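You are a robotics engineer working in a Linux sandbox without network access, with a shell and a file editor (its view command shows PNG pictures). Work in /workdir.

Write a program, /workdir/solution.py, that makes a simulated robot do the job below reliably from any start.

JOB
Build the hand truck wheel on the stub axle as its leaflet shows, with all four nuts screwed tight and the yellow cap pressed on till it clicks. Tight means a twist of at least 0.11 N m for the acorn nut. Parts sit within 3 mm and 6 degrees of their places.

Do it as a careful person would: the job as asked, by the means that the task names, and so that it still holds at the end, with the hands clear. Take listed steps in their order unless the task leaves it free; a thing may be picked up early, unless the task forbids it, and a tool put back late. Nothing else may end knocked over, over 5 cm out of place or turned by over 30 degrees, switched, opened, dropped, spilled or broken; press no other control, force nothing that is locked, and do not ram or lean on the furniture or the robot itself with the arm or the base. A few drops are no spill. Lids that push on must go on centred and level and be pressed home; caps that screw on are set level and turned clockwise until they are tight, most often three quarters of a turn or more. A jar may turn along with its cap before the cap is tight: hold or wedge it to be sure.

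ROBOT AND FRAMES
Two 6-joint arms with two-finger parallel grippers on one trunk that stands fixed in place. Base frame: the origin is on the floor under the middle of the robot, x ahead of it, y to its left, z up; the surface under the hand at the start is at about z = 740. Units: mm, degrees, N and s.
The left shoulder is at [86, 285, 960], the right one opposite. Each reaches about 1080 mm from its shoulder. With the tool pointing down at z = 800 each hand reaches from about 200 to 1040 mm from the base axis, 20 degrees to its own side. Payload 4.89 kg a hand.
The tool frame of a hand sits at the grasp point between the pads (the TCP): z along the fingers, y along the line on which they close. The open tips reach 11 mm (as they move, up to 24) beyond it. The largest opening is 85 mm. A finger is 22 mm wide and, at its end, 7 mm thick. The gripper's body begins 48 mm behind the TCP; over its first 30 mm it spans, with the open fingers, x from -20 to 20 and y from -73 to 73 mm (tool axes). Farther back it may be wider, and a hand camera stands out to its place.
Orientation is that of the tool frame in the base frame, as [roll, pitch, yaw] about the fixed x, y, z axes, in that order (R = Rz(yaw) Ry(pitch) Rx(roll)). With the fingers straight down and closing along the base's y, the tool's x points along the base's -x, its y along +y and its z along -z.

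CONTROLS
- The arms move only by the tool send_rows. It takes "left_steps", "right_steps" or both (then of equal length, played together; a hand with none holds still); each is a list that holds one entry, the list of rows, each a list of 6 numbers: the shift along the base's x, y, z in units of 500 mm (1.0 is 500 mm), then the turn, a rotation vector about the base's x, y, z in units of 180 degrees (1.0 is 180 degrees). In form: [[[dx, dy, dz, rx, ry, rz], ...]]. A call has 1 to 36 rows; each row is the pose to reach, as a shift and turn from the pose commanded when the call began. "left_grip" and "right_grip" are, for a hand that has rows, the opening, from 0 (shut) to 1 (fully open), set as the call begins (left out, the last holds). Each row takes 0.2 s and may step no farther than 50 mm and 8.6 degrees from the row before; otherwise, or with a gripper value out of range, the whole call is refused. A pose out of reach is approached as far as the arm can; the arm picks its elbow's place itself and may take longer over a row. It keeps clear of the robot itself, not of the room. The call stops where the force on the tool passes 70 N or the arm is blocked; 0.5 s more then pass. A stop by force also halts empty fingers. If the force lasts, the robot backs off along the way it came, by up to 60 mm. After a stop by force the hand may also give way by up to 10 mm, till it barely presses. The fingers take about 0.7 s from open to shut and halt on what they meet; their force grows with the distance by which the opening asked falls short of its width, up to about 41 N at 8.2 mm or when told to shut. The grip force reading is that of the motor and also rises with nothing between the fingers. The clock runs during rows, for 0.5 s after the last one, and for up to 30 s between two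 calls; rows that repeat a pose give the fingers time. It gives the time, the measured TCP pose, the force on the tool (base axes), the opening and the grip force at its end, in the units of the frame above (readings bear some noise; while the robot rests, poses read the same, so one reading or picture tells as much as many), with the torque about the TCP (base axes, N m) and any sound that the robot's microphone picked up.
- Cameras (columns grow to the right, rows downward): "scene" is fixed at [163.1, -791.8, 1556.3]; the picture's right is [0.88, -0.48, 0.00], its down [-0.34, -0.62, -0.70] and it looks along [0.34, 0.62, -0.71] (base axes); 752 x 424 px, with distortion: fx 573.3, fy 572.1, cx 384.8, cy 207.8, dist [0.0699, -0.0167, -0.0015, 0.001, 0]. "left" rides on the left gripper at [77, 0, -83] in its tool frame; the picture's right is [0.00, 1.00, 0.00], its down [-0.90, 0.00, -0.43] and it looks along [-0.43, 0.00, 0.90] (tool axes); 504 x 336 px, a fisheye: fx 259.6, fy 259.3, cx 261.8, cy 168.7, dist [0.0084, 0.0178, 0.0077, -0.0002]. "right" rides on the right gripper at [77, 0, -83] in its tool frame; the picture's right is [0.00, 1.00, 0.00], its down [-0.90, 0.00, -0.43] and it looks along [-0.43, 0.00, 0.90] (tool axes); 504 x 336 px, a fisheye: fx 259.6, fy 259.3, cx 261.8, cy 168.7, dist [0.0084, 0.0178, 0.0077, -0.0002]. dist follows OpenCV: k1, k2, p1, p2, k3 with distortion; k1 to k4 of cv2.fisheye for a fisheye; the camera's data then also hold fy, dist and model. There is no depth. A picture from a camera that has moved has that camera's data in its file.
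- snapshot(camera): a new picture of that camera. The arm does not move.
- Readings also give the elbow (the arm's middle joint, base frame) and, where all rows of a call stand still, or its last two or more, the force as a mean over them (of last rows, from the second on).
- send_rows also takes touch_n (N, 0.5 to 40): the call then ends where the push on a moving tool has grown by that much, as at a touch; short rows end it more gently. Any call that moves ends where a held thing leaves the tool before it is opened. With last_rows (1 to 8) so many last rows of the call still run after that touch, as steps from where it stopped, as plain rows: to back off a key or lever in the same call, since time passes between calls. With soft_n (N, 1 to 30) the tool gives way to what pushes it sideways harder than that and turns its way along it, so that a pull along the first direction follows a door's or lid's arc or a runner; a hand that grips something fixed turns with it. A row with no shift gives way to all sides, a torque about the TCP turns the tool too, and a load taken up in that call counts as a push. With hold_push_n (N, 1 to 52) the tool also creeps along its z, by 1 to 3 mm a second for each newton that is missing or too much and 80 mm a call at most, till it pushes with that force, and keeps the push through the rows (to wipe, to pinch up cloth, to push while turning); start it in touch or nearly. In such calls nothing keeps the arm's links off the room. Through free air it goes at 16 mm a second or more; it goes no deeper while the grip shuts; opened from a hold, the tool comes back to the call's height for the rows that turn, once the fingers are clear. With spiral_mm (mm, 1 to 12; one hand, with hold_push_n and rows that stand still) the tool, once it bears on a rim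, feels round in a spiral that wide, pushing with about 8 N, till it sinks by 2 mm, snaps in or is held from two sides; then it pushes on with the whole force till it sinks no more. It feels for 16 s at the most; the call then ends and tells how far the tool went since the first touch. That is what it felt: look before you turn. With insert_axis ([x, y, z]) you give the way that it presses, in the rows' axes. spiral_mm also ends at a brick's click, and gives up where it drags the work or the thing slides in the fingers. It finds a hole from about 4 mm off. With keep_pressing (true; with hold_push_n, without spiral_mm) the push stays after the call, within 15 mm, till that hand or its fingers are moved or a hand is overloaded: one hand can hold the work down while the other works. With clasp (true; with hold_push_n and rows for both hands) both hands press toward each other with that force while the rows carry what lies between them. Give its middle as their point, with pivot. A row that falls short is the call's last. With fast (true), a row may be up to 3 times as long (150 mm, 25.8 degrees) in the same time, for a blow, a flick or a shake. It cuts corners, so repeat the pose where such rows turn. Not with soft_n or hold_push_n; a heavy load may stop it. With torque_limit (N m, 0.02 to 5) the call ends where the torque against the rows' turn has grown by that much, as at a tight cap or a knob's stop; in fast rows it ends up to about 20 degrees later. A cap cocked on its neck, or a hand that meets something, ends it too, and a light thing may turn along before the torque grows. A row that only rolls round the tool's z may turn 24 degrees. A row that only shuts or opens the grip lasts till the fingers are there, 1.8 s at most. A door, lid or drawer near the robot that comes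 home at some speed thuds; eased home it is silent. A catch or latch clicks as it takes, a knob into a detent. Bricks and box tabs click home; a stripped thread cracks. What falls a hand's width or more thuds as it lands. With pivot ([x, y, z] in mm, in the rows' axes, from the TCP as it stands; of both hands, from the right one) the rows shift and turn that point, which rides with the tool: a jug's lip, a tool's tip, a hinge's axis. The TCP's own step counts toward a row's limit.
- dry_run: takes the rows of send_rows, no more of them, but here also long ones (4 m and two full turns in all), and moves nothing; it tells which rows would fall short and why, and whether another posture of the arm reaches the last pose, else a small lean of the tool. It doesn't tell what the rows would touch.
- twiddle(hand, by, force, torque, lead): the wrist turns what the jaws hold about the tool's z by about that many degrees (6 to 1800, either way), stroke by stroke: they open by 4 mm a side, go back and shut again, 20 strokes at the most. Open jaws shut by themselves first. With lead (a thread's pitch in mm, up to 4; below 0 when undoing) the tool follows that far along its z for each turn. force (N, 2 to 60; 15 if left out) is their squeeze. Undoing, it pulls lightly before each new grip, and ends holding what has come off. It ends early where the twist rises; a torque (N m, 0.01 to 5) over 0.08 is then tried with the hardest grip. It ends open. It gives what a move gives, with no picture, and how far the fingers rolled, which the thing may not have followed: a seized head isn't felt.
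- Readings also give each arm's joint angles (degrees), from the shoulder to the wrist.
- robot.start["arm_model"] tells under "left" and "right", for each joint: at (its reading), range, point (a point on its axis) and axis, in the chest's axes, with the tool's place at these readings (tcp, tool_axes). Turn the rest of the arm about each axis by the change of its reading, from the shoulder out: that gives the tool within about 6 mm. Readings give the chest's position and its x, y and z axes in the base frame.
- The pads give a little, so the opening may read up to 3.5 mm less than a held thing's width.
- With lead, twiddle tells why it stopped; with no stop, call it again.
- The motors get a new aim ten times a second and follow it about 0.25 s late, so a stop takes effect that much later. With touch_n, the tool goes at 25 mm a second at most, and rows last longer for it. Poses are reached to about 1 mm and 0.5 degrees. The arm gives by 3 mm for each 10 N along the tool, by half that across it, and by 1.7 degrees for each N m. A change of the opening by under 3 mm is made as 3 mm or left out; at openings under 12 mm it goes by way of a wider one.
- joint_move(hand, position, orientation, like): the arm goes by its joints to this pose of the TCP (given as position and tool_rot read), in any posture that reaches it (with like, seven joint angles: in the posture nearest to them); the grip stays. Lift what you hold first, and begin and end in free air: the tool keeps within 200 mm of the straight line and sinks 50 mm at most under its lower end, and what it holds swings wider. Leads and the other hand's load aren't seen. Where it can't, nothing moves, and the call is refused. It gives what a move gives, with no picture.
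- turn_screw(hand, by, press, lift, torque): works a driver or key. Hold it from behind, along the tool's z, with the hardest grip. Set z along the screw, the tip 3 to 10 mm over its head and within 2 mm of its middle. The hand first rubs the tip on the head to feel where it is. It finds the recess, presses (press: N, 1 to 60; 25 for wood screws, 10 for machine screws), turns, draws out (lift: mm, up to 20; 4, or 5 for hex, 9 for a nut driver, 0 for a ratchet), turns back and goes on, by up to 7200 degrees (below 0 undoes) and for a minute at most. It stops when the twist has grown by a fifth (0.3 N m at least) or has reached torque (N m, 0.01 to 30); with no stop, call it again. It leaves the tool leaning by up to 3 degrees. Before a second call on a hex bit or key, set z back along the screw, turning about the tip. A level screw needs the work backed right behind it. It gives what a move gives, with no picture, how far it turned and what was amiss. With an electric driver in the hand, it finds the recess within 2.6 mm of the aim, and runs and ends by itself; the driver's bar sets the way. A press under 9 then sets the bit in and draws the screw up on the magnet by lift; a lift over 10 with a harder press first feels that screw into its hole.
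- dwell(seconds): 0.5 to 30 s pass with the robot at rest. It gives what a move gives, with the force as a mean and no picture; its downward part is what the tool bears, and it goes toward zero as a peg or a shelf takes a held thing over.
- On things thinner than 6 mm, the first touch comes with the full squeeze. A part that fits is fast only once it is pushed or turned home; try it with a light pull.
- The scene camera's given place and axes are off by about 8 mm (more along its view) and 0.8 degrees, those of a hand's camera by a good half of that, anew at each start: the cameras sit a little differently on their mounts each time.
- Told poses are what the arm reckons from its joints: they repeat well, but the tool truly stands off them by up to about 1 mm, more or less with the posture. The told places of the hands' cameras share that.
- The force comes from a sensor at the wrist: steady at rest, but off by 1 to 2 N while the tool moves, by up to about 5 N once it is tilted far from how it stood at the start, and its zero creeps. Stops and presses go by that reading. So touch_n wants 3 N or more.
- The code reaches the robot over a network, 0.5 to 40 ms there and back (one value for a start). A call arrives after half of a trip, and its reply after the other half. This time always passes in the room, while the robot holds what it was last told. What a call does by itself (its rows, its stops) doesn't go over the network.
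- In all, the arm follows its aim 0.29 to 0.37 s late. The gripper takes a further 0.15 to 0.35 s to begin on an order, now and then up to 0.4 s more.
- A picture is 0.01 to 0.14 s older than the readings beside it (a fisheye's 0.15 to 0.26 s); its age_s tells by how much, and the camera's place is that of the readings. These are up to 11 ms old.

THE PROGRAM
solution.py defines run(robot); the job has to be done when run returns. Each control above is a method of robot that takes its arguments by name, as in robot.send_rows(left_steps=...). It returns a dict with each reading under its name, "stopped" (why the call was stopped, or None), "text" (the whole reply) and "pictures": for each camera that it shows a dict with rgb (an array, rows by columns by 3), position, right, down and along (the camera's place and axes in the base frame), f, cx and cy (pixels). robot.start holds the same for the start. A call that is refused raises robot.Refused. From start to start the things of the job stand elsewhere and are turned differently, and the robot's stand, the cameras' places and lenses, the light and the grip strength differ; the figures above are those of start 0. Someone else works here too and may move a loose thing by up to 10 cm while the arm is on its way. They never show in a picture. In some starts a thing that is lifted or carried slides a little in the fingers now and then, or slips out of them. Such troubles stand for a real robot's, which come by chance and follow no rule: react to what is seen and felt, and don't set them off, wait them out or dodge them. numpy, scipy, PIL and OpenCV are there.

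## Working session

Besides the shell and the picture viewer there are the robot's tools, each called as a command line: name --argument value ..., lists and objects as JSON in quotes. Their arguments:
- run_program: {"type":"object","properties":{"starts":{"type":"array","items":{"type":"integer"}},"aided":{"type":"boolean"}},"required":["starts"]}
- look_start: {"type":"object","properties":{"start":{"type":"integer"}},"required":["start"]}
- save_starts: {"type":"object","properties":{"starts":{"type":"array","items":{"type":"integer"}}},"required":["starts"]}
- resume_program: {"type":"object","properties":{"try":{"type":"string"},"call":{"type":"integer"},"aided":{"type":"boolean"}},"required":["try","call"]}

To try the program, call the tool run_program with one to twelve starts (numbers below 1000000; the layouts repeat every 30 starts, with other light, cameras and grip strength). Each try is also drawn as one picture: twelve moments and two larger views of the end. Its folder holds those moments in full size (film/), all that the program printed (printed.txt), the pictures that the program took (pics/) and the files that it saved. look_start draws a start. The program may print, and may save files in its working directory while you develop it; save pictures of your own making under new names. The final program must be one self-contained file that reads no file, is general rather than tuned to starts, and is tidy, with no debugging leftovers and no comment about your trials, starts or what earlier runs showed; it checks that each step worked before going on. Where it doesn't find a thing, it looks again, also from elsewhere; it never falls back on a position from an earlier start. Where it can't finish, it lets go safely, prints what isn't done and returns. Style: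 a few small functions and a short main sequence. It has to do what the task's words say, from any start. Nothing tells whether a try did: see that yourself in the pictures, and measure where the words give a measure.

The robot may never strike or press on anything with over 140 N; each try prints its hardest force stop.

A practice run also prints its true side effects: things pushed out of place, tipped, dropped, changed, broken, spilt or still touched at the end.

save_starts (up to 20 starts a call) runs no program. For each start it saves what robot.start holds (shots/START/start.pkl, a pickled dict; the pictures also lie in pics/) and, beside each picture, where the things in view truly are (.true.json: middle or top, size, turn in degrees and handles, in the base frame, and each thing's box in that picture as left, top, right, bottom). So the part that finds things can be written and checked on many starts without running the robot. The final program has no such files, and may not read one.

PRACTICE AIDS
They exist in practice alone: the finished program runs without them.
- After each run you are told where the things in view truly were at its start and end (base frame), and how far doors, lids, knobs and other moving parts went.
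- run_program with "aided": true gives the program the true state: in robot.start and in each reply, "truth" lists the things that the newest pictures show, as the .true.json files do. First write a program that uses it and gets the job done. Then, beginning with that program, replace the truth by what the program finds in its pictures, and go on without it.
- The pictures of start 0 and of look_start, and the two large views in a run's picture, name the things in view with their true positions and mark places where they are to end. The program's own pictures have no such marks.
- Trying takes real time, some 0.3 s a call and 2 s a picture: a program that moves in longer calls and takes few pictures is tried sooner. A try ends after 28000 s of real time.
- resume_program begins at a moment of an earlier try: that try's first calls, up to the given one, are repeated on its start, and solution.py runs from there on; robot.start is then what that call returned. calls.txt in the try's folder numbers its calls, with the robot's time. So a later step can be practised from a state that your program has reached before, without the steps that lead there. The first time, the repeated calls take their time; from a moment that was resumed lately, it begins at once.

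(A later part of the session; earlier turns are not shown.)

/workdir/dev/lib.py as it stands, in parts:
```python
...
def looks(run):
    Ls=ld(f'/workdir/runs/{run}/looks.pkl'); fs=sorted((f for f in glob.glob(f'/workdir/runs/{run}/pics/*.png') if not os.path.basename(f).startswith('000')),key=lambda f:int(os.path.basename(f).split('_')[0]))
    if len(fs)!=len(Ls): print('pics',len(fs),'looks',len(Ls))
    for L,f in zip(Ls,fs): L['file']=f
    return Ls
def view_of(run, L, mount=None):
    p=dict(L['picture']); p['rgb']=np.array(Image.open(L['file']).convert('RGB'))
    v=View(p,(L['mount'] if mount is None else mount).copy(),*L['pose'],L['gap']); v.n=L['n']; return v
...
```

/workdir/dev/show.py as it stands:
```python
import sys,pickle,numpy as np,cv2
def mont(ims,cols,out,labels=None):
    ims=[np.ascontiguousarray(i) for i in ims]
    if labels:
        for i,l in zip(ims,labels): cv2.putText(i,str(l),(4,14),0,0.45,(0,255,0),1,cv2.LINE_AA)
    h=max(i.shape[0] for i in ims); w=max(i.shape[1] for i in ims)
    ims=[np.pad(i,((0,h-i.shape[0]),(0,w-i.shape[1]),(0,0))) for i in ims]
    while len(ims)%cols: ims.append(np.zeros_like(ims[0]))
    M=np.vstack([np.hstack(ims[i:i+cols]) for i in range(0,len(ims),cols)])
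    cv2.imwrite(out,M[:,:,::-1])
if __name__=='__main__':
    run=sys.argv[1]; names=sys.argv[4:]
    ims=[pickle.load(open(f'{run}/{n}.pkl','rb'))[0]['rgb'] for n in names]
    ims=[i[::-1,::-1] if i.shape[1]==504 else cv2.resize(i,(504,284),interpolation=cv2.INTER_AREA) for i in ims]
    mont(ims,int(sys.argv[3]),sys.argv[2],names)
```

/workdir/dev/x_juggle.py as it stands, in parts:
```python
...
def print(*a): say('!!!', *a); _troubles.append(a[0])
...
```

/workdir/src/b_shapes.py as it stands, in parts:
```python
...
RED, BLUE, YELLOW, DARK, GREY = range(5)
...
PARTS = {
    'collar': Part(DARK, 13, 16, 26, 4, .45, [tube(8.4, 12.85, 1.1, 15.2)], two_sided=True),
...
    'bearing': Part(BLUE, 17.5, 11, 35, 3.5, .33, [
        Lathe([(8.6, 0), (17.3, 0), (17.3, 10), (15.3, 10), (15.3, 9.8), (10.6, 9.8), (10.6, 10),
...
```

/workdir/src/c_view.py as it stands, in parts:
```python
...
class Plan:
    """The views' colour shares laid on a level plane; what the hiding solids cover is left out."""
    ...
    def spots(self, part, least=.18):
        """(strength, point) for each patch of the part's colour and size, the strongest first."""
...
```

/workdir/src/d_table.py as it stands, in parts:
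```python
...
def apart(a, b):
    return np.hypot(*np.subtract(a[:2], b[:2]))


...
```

View /workdir/runs/031_start60/film.png

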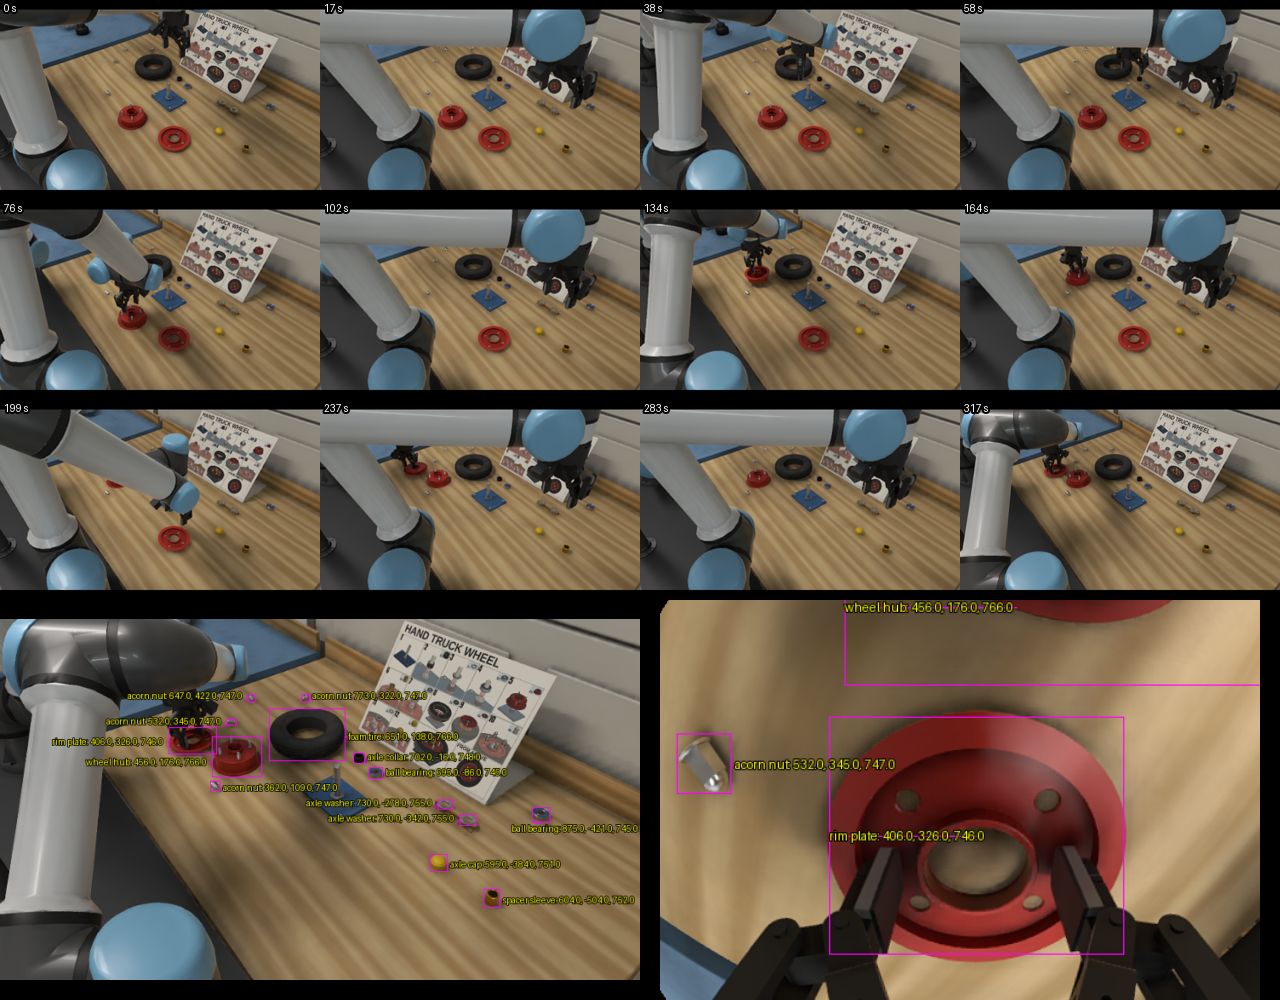

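```bash
cd /workdir && cat > /tmp/t2.py <<'E'
import sys; sys.path.insert(0,'/workdir/dev')
from lib import *
for run,ns,c in (('031_start60',(91,93),(456,176)),('031_start60',(96,98),(456,176)),('022_start60',(204,206),(344,-83)),('022_start60',(214,216),(344,-83)),('031_start60',(122,124),(456,176))):
    Ls={L['n']:L for L in looks(run)}; vs=[view_of(run,Ls[n]) for n in ns]
    print(run,ns,[(z,[(round(float(s),2),(p[:2]-c).round().tolist()) for s,p in Plan(vs,np.array([*c,740.+z]),140).spots(PARTS['hub'],-.5) if apart(p,c)<50][:2]) for z in (11,26,33,40,52)])
Ls={L['n']:L for L in looks('031_start60')}; v=view_of('031_start60',Ls[93])
cv2.imwrite('out/m.png',np.hstack([v.picture['rgb'][...,::-1],np.dstack([v.colours[...,RED]*255]*3)]))
E
python3 /tmp/t2.py
```

```text
031_start60 (91, 93) [(11, [(0.59, [18.0, 2.0])]), (26, [(0.77, [12.0, 6.0])]), (33, [(0.85, [8.0, 6.0])]), (40, [(0.86, [8.0, 8.0])]), (52, [(0.86, [4.0, 2.0])])]
031_start60 (96, 98) [(11, [(0.49, [6.0, 20.0])]), (26, [(0.73, [10.0, 4.0])]), (33, [(0.81, [6.0, 6.0])]), (40, [(0.83, [6.0, 8.0])]), (52, [(0.83, [4.0, 4.0])])]
022_start60 (204, 206) [(11, [(0.29, [10.0, 8.0])]), (26, [(0.54, [4.0, 4.0])]), (33, [(0.64, [0.0, 0.0])]), (40, [(0.67, [2.0, -4.0])]), (52, [(0.69, [2.0, -4.0])])]
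022_start60 (214, 216) [(11, [(0.27, [32.0, -20.0])]), (26, [(0.44, [-4.0, 4.0])]), (33, [(0.55, [0.0, 2.0])]), (40, [(0.59, [4.0, -2.0])]), (52, [(0.6, [4.0, -2.0])])]
031_start60 (122, 124) [(11, [(0.82, [2.0, 2.0])]), (26, [(0.79, [-2.0, -2.0])]), (33, [(0.75, [-4.0, -4.0])]), (40, [(0.72, [-6.0, -6.0])]), (52, [(0.65, [-8.0, -8.0])])][ WARN:0@1.038] global loadsave.cpp:1063 imwrite_ Unsupported depth image for selected encoder is fallbacked to CV_8U.
```

```bash
cd /workdir && ls && wc -l src/*.py
```

```text
__pycache__
dev
out
pics
runs
shots
solution.py
src
src_v1
src_v2
src_v3
src_v4
src_v5
start0
   60 src/a_base.py
  166 src/b_shapes.py
  228 src/c_view.py
  198 src/d_table.py
  225 src/e_arm.py
  350 src/f_cell.py
  223 src/g_job.py
 1450 total
```

```bash
cd /workdir && cat src/a_base.py src/b_shapes.py src/c_view.py
```

```text
"""Builds the hand truck wheel on its stub axle, in the leaflet's order.

Lengths are mm, angles degrees. A pose is a point and a rotation matrix; a part's point is the
middle of its foot and its z is its axis.
"""
from contextlib import suppress
from dataclasses import dataclass
from itertools import product
from typing import NamedTuple

import cv2
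import numpy as np
from scipy.spatial.distance import cdist
from scipy.spatial.transform import Rotation

X, Y, Z = np.eye(3)
TABLE = 740.
QUARTERS = 0, 90, 180, 270


class Trouble(Exception):
    """A step did not work."""


class Unreachable(Trouble):
    """The arm cannot take a way; it has not moved."""


class Dropped(Trouble):
    """A part left the fingers; the second argument tells which and where."""


def unit(v):
    return v / (np.linalg.norm(v, axis=-1, keepdims=True) + 1e-12)


def turn(axis, degrees=1.):
    return Rotation.from_rotvec(np.multiply(axis, degrees), degrees=True).as_matrix()


def turn_between(start, end):
    return Rotation.from_matrix(end @ start.T).as_rotvec(degrees=True)


def heading(v):
    return np.degrees(np.arctan2(v[1], v[0]))


def tilt(R):
    return np.degrees(np.arccos(np.clip(R[2, 2], -1, 1)))


def down(yaw=0., lean=0.):
    """Tool pointing down with its camera behind, the tips leaning forward, turned by yaw."""
    return turn(Z, yaw) @ turn(Y, 180 - lean)


def tip_reach(gap):
    return np.interp(gap, [15, 25, 35, 50, 70, 85], [24.1, 23.9, 23.2, 20.8, 16.2, 10.8])


# ---------------------------------------------------------------- the parts' shapes

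class Lathe:
    """A body turned from a profile of (radius, height) corners, as a mesh of edges."""

    def __init__(self, profile, sides=36, at=(0, 0, 0), stretch=1.):
        self.profile, self.at = np.array(profile, float), np.array(at, float)
        r, z = self.profile.T[:, :, None]
        angle = np.radians(90 + (np.arange(sides) + .5) * 360 / sides)
        grid = np.stack([r * np.cos(angle), r * np.sin(angle) * stretch, z + 0 * angle], -1) + at
        around, along = np.roll(grid, -1, 1) - grid, np.diff(grid, axis=0)
        faces = unit(np.cross(around[:-1] + around[1:], along))
        ring_faces = np.concatenate([faces[:1], faces, faces[-1:]])
        edges = [(grid, around, ring_faces[:-1], ring_faces[1:]),
                 (grid[:-1], along, np.roll(faces, 1, 1), faces)]
        start, run, left, right = (np.concatenate([a.reshape(-1, 3) for a in both])
                                   for both in zip(*edges))
        pieces = np.ceil(np.linalg.norm(run, axis=1) / (2 + r.max() / 10)).astype(int)
        edge = np.repeat(np.arange(len(run)), pieces)
        share = np.concatenate([(np.arange(n) + .5) / n for n in pieces if n])
        self.points = start[edge] + share[:, None] * run[edge]
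        self.runs, self.faces = run[edge] / pieces[edge, None], np.stack([left[edge], right[edge]])
        self.sharp = (left * right).sum(1)[edge] < .75
        self.section = cv2.fillPoly(np.zeros((440, 440), np.uint8), [np.int32(self.profile * 4)], 1)
        self.section = cv2.erode(self.section, np.ones((3, 3))) * (sides > 4)

    def contour(self, eye):
        """Points and runs of the creases and outlines that face the eye."""
        front = ((eye - self.points) * self.faces).sum(2) > 0
        shown = (front[0] != front[1]) | (front[0] & self.sharp)
        return self.points[shown], self.runs[shown]

    def holds(self, points):
        x, y, z = np.moveaxis(points - self.at, -1, 0) * 4
        return self.section[np.clip(z, -1, 439).astype(int), np.minimum(np.hypot(x, y), 439).astype(int)] > 0


def tube(inner, outer, low, high):
    return Lathe([(inner, low), (outer, low), (outer, high), (inner, high), (inner, low)])


def arc(r, z, wide, high, degrees):
    return [(r + wide * np.cos(a), z + high * np.sin(a)) for a in np.radians(degrees)]


def contour(bodies, eye):
    """What the eye sees of several bodies' contours, in their own frame."""
    points, runs = map(np.concatenate, zip(*(body.contour(eye) for body in bodies)))
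    rays = points + unit(eye - points) * np.geomspace(1.5, 60, 10)[:, None, None]
    seen = ~np.any([body.holds(rays).any(0) for body in bodies], 0)
    return points[seen], runs[seen]


@dataclass(frozen=True)
class Part:
    colour: int
    radius: float
    height: float
    width: float        # of the place where it is gripped
    tips: float         # height of the finger tips over its foot in that grip
    shows: float        # the least share of its outer edge that has its colour once it is on
    bodies: list
    hole: float = 0.    # radius within which its colour does not show from above
    fill: float = .8    # the share of its picture that has its colour
    wall: float = 0.    # distance of the grip from its axis
    sunk: float = -1.   # up to what height it is hidden once it is on
    clarity: float = 1.     # how clearly it has to show to be believed at once
    reverse: str = ''   # for a part that lies upside down, what it is once it is turned over
    studs: bool = False
    two_sided: bool = False

    @property
    def large(self):
        return self.radius > 50

    def points(self, foot, R):
        return np.vstack([body.points[::3] for body in self.bodies]) @ R.T + foot


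RED, BLUE, YELLOW, DARK, GREY = range(5)
STUDS = [turn(Z, angle) @ X * 38 for angle in (45, 135, 225, 315)]
BOLTS = [np.array([x, y, 0.]) for x in (-38, 38) for y in (-58, 58)]
AXLE_HEIGHT = 98
WHEEL_ROOM = 180        # how far from the axle a loose part has to be for the hand to get at it later
STAND = [Lathe([(0, 0), (70.7, 0), (70.7, 7.5), (0, 7.5)], 4, stretch=1.4),
         Lathe([(15, 7.5), (15, 13), (7.7, 13)]),
         Lathe([(0, 14), (7.7, 14), (7.7, 95), (6, AXLE_HEIGHT), (0, AXLE_HEIGHT)])]
PARTS = {
    'collar': Part(DARK, 13, 16, 26, 4, .45, [tube(8.4, 12.85, 1.1, 15.2)], two_sided=True),
    'washer': Part(GREY, 16, 3, 32, -2.5, .73, [tube(8.4, 16.1, 2.5, 2.8)], hole=8, clarity=1.4, two_sided=True),
    'bearing': Part(BLUE, 17.5, 11, 35, 3.5, .33, [
        Lathe([(8.6, 0), (17.3, 0), (17.3, 10), (15.3, 10), (15.3, 9.8), (10.6, 9.8), (10.6, 10),
               (8.6, 10), (8.6, 0)])], hole=8, fill=.4, clarity=1.5, two_sided=True),
    'hub': Part(RED, 62.5, 53, 41, 36.5, .35, [
        Lathe([(18, 0), (62.5, 0), (62.5, 2), (52.5, 2), (52.5, 33), (50, 35), (20, 35), (20, 46),
               (18, 46), (18, 0)], 48),
        *(Lathe([(0, 35), (4, 35), (4, 52), (0, 52)], 12, at) for at in STUDS)], studs=True),
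    'sleeve': Part(YELLOW, 11.5, 24, 23, 8, .12, [tube(8.5, 11.4, 1.1, 22.9)], sunk=20, two_sided=True),
    'tire': Part(DARK, 100, 52, 47, 32, .45, [
        Lathe([(64, .7), *arc(83.6, 19.6, 16.4, 18.9, range(-90, 1, 30)),
               *arc(83.6, 32.4, 16.4, 18.9, range(0, 91, 30)), (64, 51.3), (53.4, 43.6), (53.4, 8.4), (64, .7)], 48)],
        hole=50, wall=76, two_sided=True),
    'rim': Part(RED, 62.5, 12, 48.5, 4, .56, [
        Lathe([(21.5, 0), (50, 0), (62.3, 8), (62.3, 10), (50.2, 10), (50, 2), (24, 2), (24, 11),
               (21.5, 11), (21.5, 0)], 48),
        *(Lathe([(6, 2), (4.7, 2), (4.7, 0)], 12, at) for at in STUDS)], hole=21, studs=True),
    'nut': Part(GREY, 7.5, 23, 13, 3, 0, [
        Lathe([(4.3, 8), (4.3, 0), (8, 0), (8, 1.8), (6, 1.8)], 18),
        Lathe([(0, 1.8), (7.5, 1.8), (7.5, 17.2), (0, 17.2)], 6),
        Lathe(arc(0, 17.3, 5.8, 5.7, range(0, 91, 30)), 12)], fill=.4),
    'cap': Part(YELLOW, 15, 22, 30, 3, .5, [
        Lathe([(0, 13), (8, 13), (8, 1), (15.1, 1), (15.1, 12.7),
               *arc(0, 13, 14.7, 8, range(15, 91, 15))])], fill=.95),
    'upturned hub': Part(RED, 62.5, 53, 41, 41, 0, [
        Lathe([(12.5, 18), (52.5, 18), (52.5, 45), (62.3, 52.5), (50, 52.5), (50, 20), (20.7, 20), (20.7, 52.5),
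               (17.6, 52.5), (17.6, 41), (12.5, 41), (12.5, 18)], 48),
        *(Lathe([(6, 20), (6, 26), (0, 26)], 12, at) for at in STUDS)], reverse='hub', studs=True),
    'upturned rim': Part(RED, 62.5, 12, 43.8, -1, 0, [
        Lathe([(21.5, 1), (62.3, 2), (62.3, 4), (50, 12), (21.5, 12), (21.5, 1)], 48),
        *(Lathe([(6, 12), (4.7, 12), (4.7, 10)], 12, at) for at in STUDS)], hole=21, wall=40.4, reverse='rim',
        studs=True),
}


@dataclass(frozen=True)
class Step:
    """One step of the leaflet; the heights are over the table."""
    kind: str
    seat: float                     # where the part's foot ends
    entry: float = AXLE_HEIGHT      # where it meets what it has to slip over
    ledge: float = 0.               # what the finger tips cannot get below
    drive: float = 0.               # how far it is screwed or pressed to get to its seat
    stud: int = None


STEPS = [Step('collar', 14, ledge=29), Step('washer', 30), Step('bearing', 33), Step('hub', 33, 44),
         Step('sleeve', 44, ledge=79), Step('bearing', 68, ledge=79), Step('tire', 29, 66, 68),
         Step('rim', 67, 85), *(Step('nut', 69.5, 85, drive=7.5, stud=stud) for stud in (0, 2, 1, 3)),
         Step('washer', 79, ledge=79), Step('cap', 83, drive=2)]
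HUB, RIM = STEPS[3], STEPS[7]
OUTLINES = {'hub': [(62.5, 0, 10, 0), (52.5, 0, 35, 0), (20, 0, 46, 0)],     # radius, base, top, hole
            'tire': [(95, 0, 52, 57), (100, 6, 46, 53)],
            'rim': [(50, 0, 2, 0), (62.5, 0, 10, 50), (24, 0, 11, 0)]}
PITCH = 1.25
SCREWED_NUTS = [Lathe([(8, 0), (8, 1.8), (7, 1.8), (7, 17.2), *arc(0, 17.3, 5.8, 5.7, range(0, 91, 30))],
                      12, at + 36.5 * Z) for at in STUDS]
TIGHT, AMPLE = .125, .17        # the least twist that counts for a nut and the one aimed at, N m


def twins(kind):
    """The kinds that look like this one from afar, itself included."""
    return [other for other, part in PARTS.items()
            if (part.colour, part.large) == (PARTS[kind].colour, PARTS[kind].large)]


CAMERA = np.array([77., 0, -83])     # a hand camera's place in the tool frame


def finger_slices(gap):
    """Corners of cross-sections through one finger, from its tip to the palm, in the tool frame."""
    tip, inner = tip_reach(gap), gap / 2
    slices = [(tip, 11, inner, inner + 7), (tip - 19, 11, inner, inner + 11),
              (tip - 38, 14, inner, inner + 17), (-48, 20, 0, .75 * inner + 41), (-78, 20, 0, 63 + inner / 4)]
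    return np.array([[(x, y, z) for x in (-half, half) for y in sides] for z, half, *sides in slices])


# ---------------------------------------------------------------- seeing

class View:
    """A hand camera's picture. The mount is that camera's shift and turn from its told place."""

    def __init__(self, picture, mount, tcp, tool, gap):
        self.picture, self.mount = picture, mount
        self.rgb = cv2.GaussianBlur(picture['rgb'].astype(np.float32) / 255, (0, 0), .6)
        self.lab = cv2.cvtColor(self.rgb, cv2.COLOR_RGB2Lab)
        self.told = np.column_stack([picture[axis] for axis in ('right', 'down', 'along')])
        self.colours = colour_shares(self.rgb)
        fingers = [finger_slices(gap) * [1, side, 1] @ tool.T + tcp for side in (1, -1)]
        self.clear = self.outside(np.vstack(f[i:i + 2]) for f in fingers for i in range(4))

    def camera(self):
        return self.picture['position'] + self.told @ self.mount[:3], self.told @ turn(self.mount[3:])

    def pixels(self, points):
        eye, axes = self.camera()
        lens, ray = self.picture, (points - eye) @ axes
        off = np.hypot(ray[..., :1], ray[..., 1:2]) + 1e-9
        angle = np.arctan2(off, ray[..., 2:])
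        bent = angle * np.polyval([*lens['dist'][::-1], 1], angle ** 2)
        return ray[..., :2] * bent / off * [lens['f'], lens['fy']] + [lens['cx'], lens['cy']]

    def outside(self, solids, margin=0):
        """1 where the picture shows none of the convex solids, each given by its corners."""
        mask = np.ones(self.rgb.shape[:2], np.float32)
        for corners in solids:
            cv2.fillConvexPoly(mask, cv2.convexHull(np.int32(self.pixels(corners).clip(-999, 1500) + .5)), 0)
        return cv2.erode(mask, np.ones((2 * margin + 1,) * 2))

    def colour_share(self, part, foot, R):
        """How much of the part's outer edge, in that pose, has its colour."""
        points = contour(part.bodies, (self.camera()[0] - foot) @ R)[0]
        outer = points[(np.hypot(*points[:, :2].T) > .8 * part.radius) & (points[:, 2] > part.sunk)]
        outer[:, :2] *= 1 - 1.2 / part.radius
        return sample(self.colours, self.pixels(outer[None] @ R.T + foot))[0, :, part.colour].mean()

    def contrast(self, part, foot, R):
        """Near 1 if the part's colour fills its outline in that pose and ends there, near 0 if not."""
        def mean(where):
            return np.average(self.colours[..., part.colour], weights=where * self.clear + 1e-9)

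        hole = [(x, y, part.height) for x, y in arc(0, 0, part.hole, part.hole, range(0, 360, 30))]
        off = self.outside([part.points(foot, R)])
        around = cv2.erode(off, np.ones((3, 3))) - cv2.erode(off, np.ones((9, 9)))
        return min(mean((1 - off) * self.outside([hole @ R.T + foot])) / part.fill, 1) - mean(around)

    def edges(self, bodies, foot, R, offsets):
        """For each contour point: its weight, the edge strength at the offsets across it, and how
        far it moves that way as the part shifts and turns and as the camera shifts and turns."""
        eye, axes = self.camera()
        points, runs = contour(bodies, (eye - foot) @ R)
        points = points @ R.T + foot
        at = self.pixels(points)
        slopes = self.pixels(points[:, None] + np.eye(3)) - at[:, None]
        run = np.einsum('ni,nij->nj', runs @ R.T, slopes)
        across = unit(run)[:, ::-1] * [1, -1]
        pull = np.einsum('nij,nj->ni', slopes, across)
        moves = np.hstack([pull, np.radians(np.cross(points - foot, pull)),
                           -pull @ axes, -np.radians(np.cross(points - eye, pull)) @ axes])
        line, half = at[:, None] + offsets[:, None] * across[:, None], max(.6, offsets[-1] / 10) * across[:, None]
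        step = sample(self.lab, line + half) - sample(self.lab, line - half)
        weight = np.linalg.norm(run, axis=1) * (sample(self.clear, line[:, [0, -1]]).min(1) > .99)
        return weight, np.linalg.norm(step, axis=2) ** .5, moves


def colour_shares(rgb):
    """How red, blue, yellow, dark and grey each pixel is, judged against the table's wood."""
    r, g, b = np.moveaxis(rgb, -1, 0)
    wooden = (g > .7 * r) & (g < .95 * r) & (b > .55 * g) & (b < .86 * g) & (g > .2)
    wood = np.median(rgb[wooden], 0) if wooden.any() else np.array([.63, .54, .38])
    r, g, b = np.moveaxis(np.log((rgb + .02) / (wood + .02)), -1, 0)

    def ramp(value, low, high):
        return np.clip((value - low) / (high - low), 0, 1)

    red, blue = ramp(r - g, .35, .6), cv2.dilate(ramp(b - r, .6, .9), np.ones((2, 2)))
    yellow = ramp(g - b, .17, .45) * (1 - red)
    dark = ramp(-g, .55, .9) * (1 - red) * (1 - blue) * (1 - yellow)
    grey = ramp(b - r, .12, .36) * (1 - blue) * (1 - ramp(-g, .7, 1.1))
    return np.dstack([red, blue, yellow, dark, grey]).astype(np.float32)


def sample(image, pixels):
    return cv2.remap(image, pixels.astype(np.float32), None, cv2.INTER_LINEAR)


def errors(shift, spin=(0, 0, 0), axes=np.eye(3)):
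    """Rows of freedom for fit: likely shifts along and turns about the axes."""
    return np.kron(np.eye(2), axes.T) * np.array([*shift, *spin])[:, None]


def fit(views, bodies, foot, R, freedom, spans=(10, 6, 3, 2)):
    """Moves the bodies until their contours lie on the views' edges, searching spans pixels wide.

    Each row of freedom is one likely error: a shift and turn of the part, then of the camera's
    mount. Returns the pose, the contours' length in view and their mean edge strength."""
    freedom = np.array([[*row, *[0] * (12 - len(row))] for row in freedom if np.any(row)])
    moved, random = np.zeros(len(freedom)), np.random.default_rng(0)
    for span in spans:
        offsets = np.linspace(-span, span, 41)
        weight, strength, moves = map(np.concatenate, zip(*(v.edges(bodies, foot, R, offsets) for v in views)))
        moves, share, prior = moves @ freedom.T, weight / (weight.sum() + 1e-9), np.eye(len(moved))
        strength -= strength.mean(1, keepdims=True) * .5

        def score(tries):
            index = np.clip(tries @ moves.T * (20 / span) + 20.5, 0, 40).astype(int)
            return strength[np.arange(len(share)), index] @ share

        best, spread = 0 * moved, np.linalg.inv(moves.T * share @ moves * len(moved) * 6 / span ** 2 + prior)
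        for _ in range(4 if span > 3 else 0):
            tries = random.multivariate_normal(best, spread, 300, method='cholesky')
            elite = tries[np.argsort(score(tries) - .01 * ((moved + tries) ** 2).sum(1))[-25:]]
            best, spread = elite.mean(0), .8 * np.cov(elite.T) + .1 * spread
        for _ in range(12 if span <= 3 else 0):
            pull = np.maximum(strength, 0) ** 3 * np.exp(-(offsets - (moves @ best)[:, None]) ** 2 * 5 / span ** 2) + 1e-9
            trust = weight * pull.sum(1) ** .33 / 20
            best = np.linalg.solve(moves.T * trust @ moves + prior, moves.T @ (trust * (pull @ offsets) / pull.sum(1)) - moved)
        moved, step = moved + best, best @ freedom
        foot, R = foot + step[:3], turn(step[3:6]) @ R
        views[0].mount += step[6:]
    return foot, R, weight.sum(), score(best[None])[0]


class Plan:
    """The views' colour shares laid on a level plane; what the hiding solids cover is left out."""
    CELL = 2.

    def __init__(self, views, middle, reach, hiding=()):
        x, y = (np.arange(-r, r + 1, self.CELL) for r in np.broadcast_to(reach, 2))
        self.points = middle + x[:, None, None] * X + y[:, None] * Y
        total, self.weight = 0, 0
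        for view in views:
            pixels, rays = view.pixels(self.points), view.camera()[0] - self.points
            sharpness = (rays[..., 2] * 300 / (rays ** 2).sum(2)) ** 3
            weight = sample(view.clear * view.outside(hiding, 3), pixels) * sharpness
            total, self.weight = total + sample(view.colours, pixels) * weight[..., None], self.weight + weight
        self.seen = (self.weight > .02).astype(np.float32)
        self.colours = total / (self.weight[..., None] + 1e-9) * self.seen[..., None]

    def spots(self, part, least=.18):
        """(strength, point) for each patch of the part's colour and size, the strongest first."""
        outer = part.radius * 1.15 + 4
        offsets = np.arange(-int((outer + 8) / self.CELL), int((outer + 8) / self.CELL) + 1) * self.CELL
        distance = np.hypot(offsets, offsets[:, None])
        share = self.colours[..., part.colour]

        def mean(where, values=share):
            kernel = where / where.sum()
            return cv2.filter2D(values, -1, kernel) / np.maximum(cv2.filter2D(self.seen, -1, kernel), .6)

        strength = (mean((distance >= part.hole) & (distance <= part.radius * .93))
                    - 1.5 * mean((distance > outer) & (distance < outer + 8)))
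        if part.hole:
            strength -= .5 * mean(distance < part.hole * .7, self.colours.sum(2) if part.studs else share)
        peaks = (strength > least) & (strength == cv2.dilate(strength, np.uint8(distance < part.radius + 6)))
        return sorted(zip(strength[peaks], self.points[peaks]), key=lambda spot: -spot[0])

    def largest(self, mask, closing):
        """The points of the mask's largest patch, with gaps up to closing mm filled."""
        kernel = np.ones((int(closing / self.CELL) | 1,) * 2)
        count, labels, stats, _ = cv2.connectedComponentsWithStats(cv2.morphologyEx(np.uint8(mask), cv2.MORPH_CLOSE, kernel))
        return self.points[labels == 1 + stats[1:, cv2.CC_STAT_AREA].argmax()] if count > 1 else np.zeros((0, 3))


def rests(part):
    """The ways that a part may lie, as (orientation, whether it is tilted)."""
    nut = part is PARTS['nut']
    spins = (0, 30, 60) if part.studs else (0, 30) if nut else (0,)
    for slope, spin in product([0] if part.two_sided or part.studs else [0, 180], spins):
        yield turn(Y, slope) @ turn(Z, spin), False
    for way, spin in product(range(0, 180 if part.two_sided else 360, 30), spins[:1 + nut - bool(part.reverse)]):
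        yield turn(Z, way) @ turn(Y, 90) @ turn(Z, spin), True
    for way, slope in product(range(0, 360, 60), [20, 50] if part.radius > 1.3 * part.height else [125] * nut):
        yield turn(Z, way) @ turn(Y, slope), True


def lowest(part, foot, R):
    """The height of the part's lowest point."""
    return foot[2] + min(R[2, 2], 0) * part.height - np.hypot(*R[:2, 2]) * part.radius


def shows_hole(views, foot, R):
    """Above 0 if the dark hole of a nut or cap shows where this pose has it, below 0 if it doesn't."""
    evidence = 0
    for view in views:
        facing = max(unit(foot - view.camera()[0]) @ R[:, 2], 0)
        light = sample(view.lab, view.pixels(foot + np.array([[*arc(0, 0, 1.5, 1.5, range(0, 360, 90)),
            *arc(0, 0, 20, 20, range(0, 360, 30))]]) @ np.array([R[:, 0], R[:, 1]])))[0, :, 0]
        evidence += facing * np.clip(.65 - light[:4].min() / (np.median(light[4:]) + 1), -.3, .3)
    return evidence


def measure(views, kind, middle, admits):
    """The admitted poses of the part near middle, each as (merit, how clearly it shows, kind, foot, R)."""
    part = PARTS[kind]
    spans = (16, 9, 5, 3, 2) if part.large else (9, 5, 3, 2)
    for R, tilted in rests(part):
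        freedom = [*errors((4, 4, 3)), [0, 0, 0, *(R[:, 2] * 10)]]
        if tilted:
            freedom += [[0, 0, 0, *(Z * 12)], [0, 0, 0, *(unit(np.cross(Z, R[:, 2])) * (3 if tilt(R) > 89 else 10))]]
        foot, R, length, sharpness = fit(views, part.bodies, middle - R[:, 2] * part.height / 2, R, freedom, spans)
        if sharpness > 1 and admits(kind, foot, R):
            clarity = sharpness * (1 + np.mean([view.contrast(part, foot, R) for view in views])) / 2
            merit = clarity ** 2 * length ** .4 * (.88 if tilted else 1)
            if not part.two_sided and not part.large:
                merit *= 1 + shows_hole(views, foot, R)
            yield merit, clarity, kind, foot, R


def recognise(views, guesses, admits, setbacks):
    """The guess that fits best as (kind, foot, R), or None; after setbacks a less clear fit will do."""
    results = [result for guess in guesses for result in measure(views, guess.kind, guess.at, admits)]
    _, clarity, kind, foot, R = max(results, key=lambda result: result[0], default=[None] * 5)
    if not kind or clarity < np.interp(setbacks, (0, 4), (PARTS[kind].clarity, .88)):
        return None
    if tilt(R) < 7:
        R = turn(Z, heading(R[:, 0]))
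    elif abs(tilt(R) - 90) < 10:
        R = turn(unit(np.cross(Z, R[:, 2])), 90 - tilt(R)) @ R
    sink = lowest(PARTS[kind], foot, R) - TABLE
    if abs(sink) < 6:
        spin = errors((2, 2, 0), (0, 0, 3))
        foot, R, *_ = fit(views, PARTS[kind].bodies, foot - sink * Z, R, spin, (5, 3, 2))
    return kind, foot, R
```

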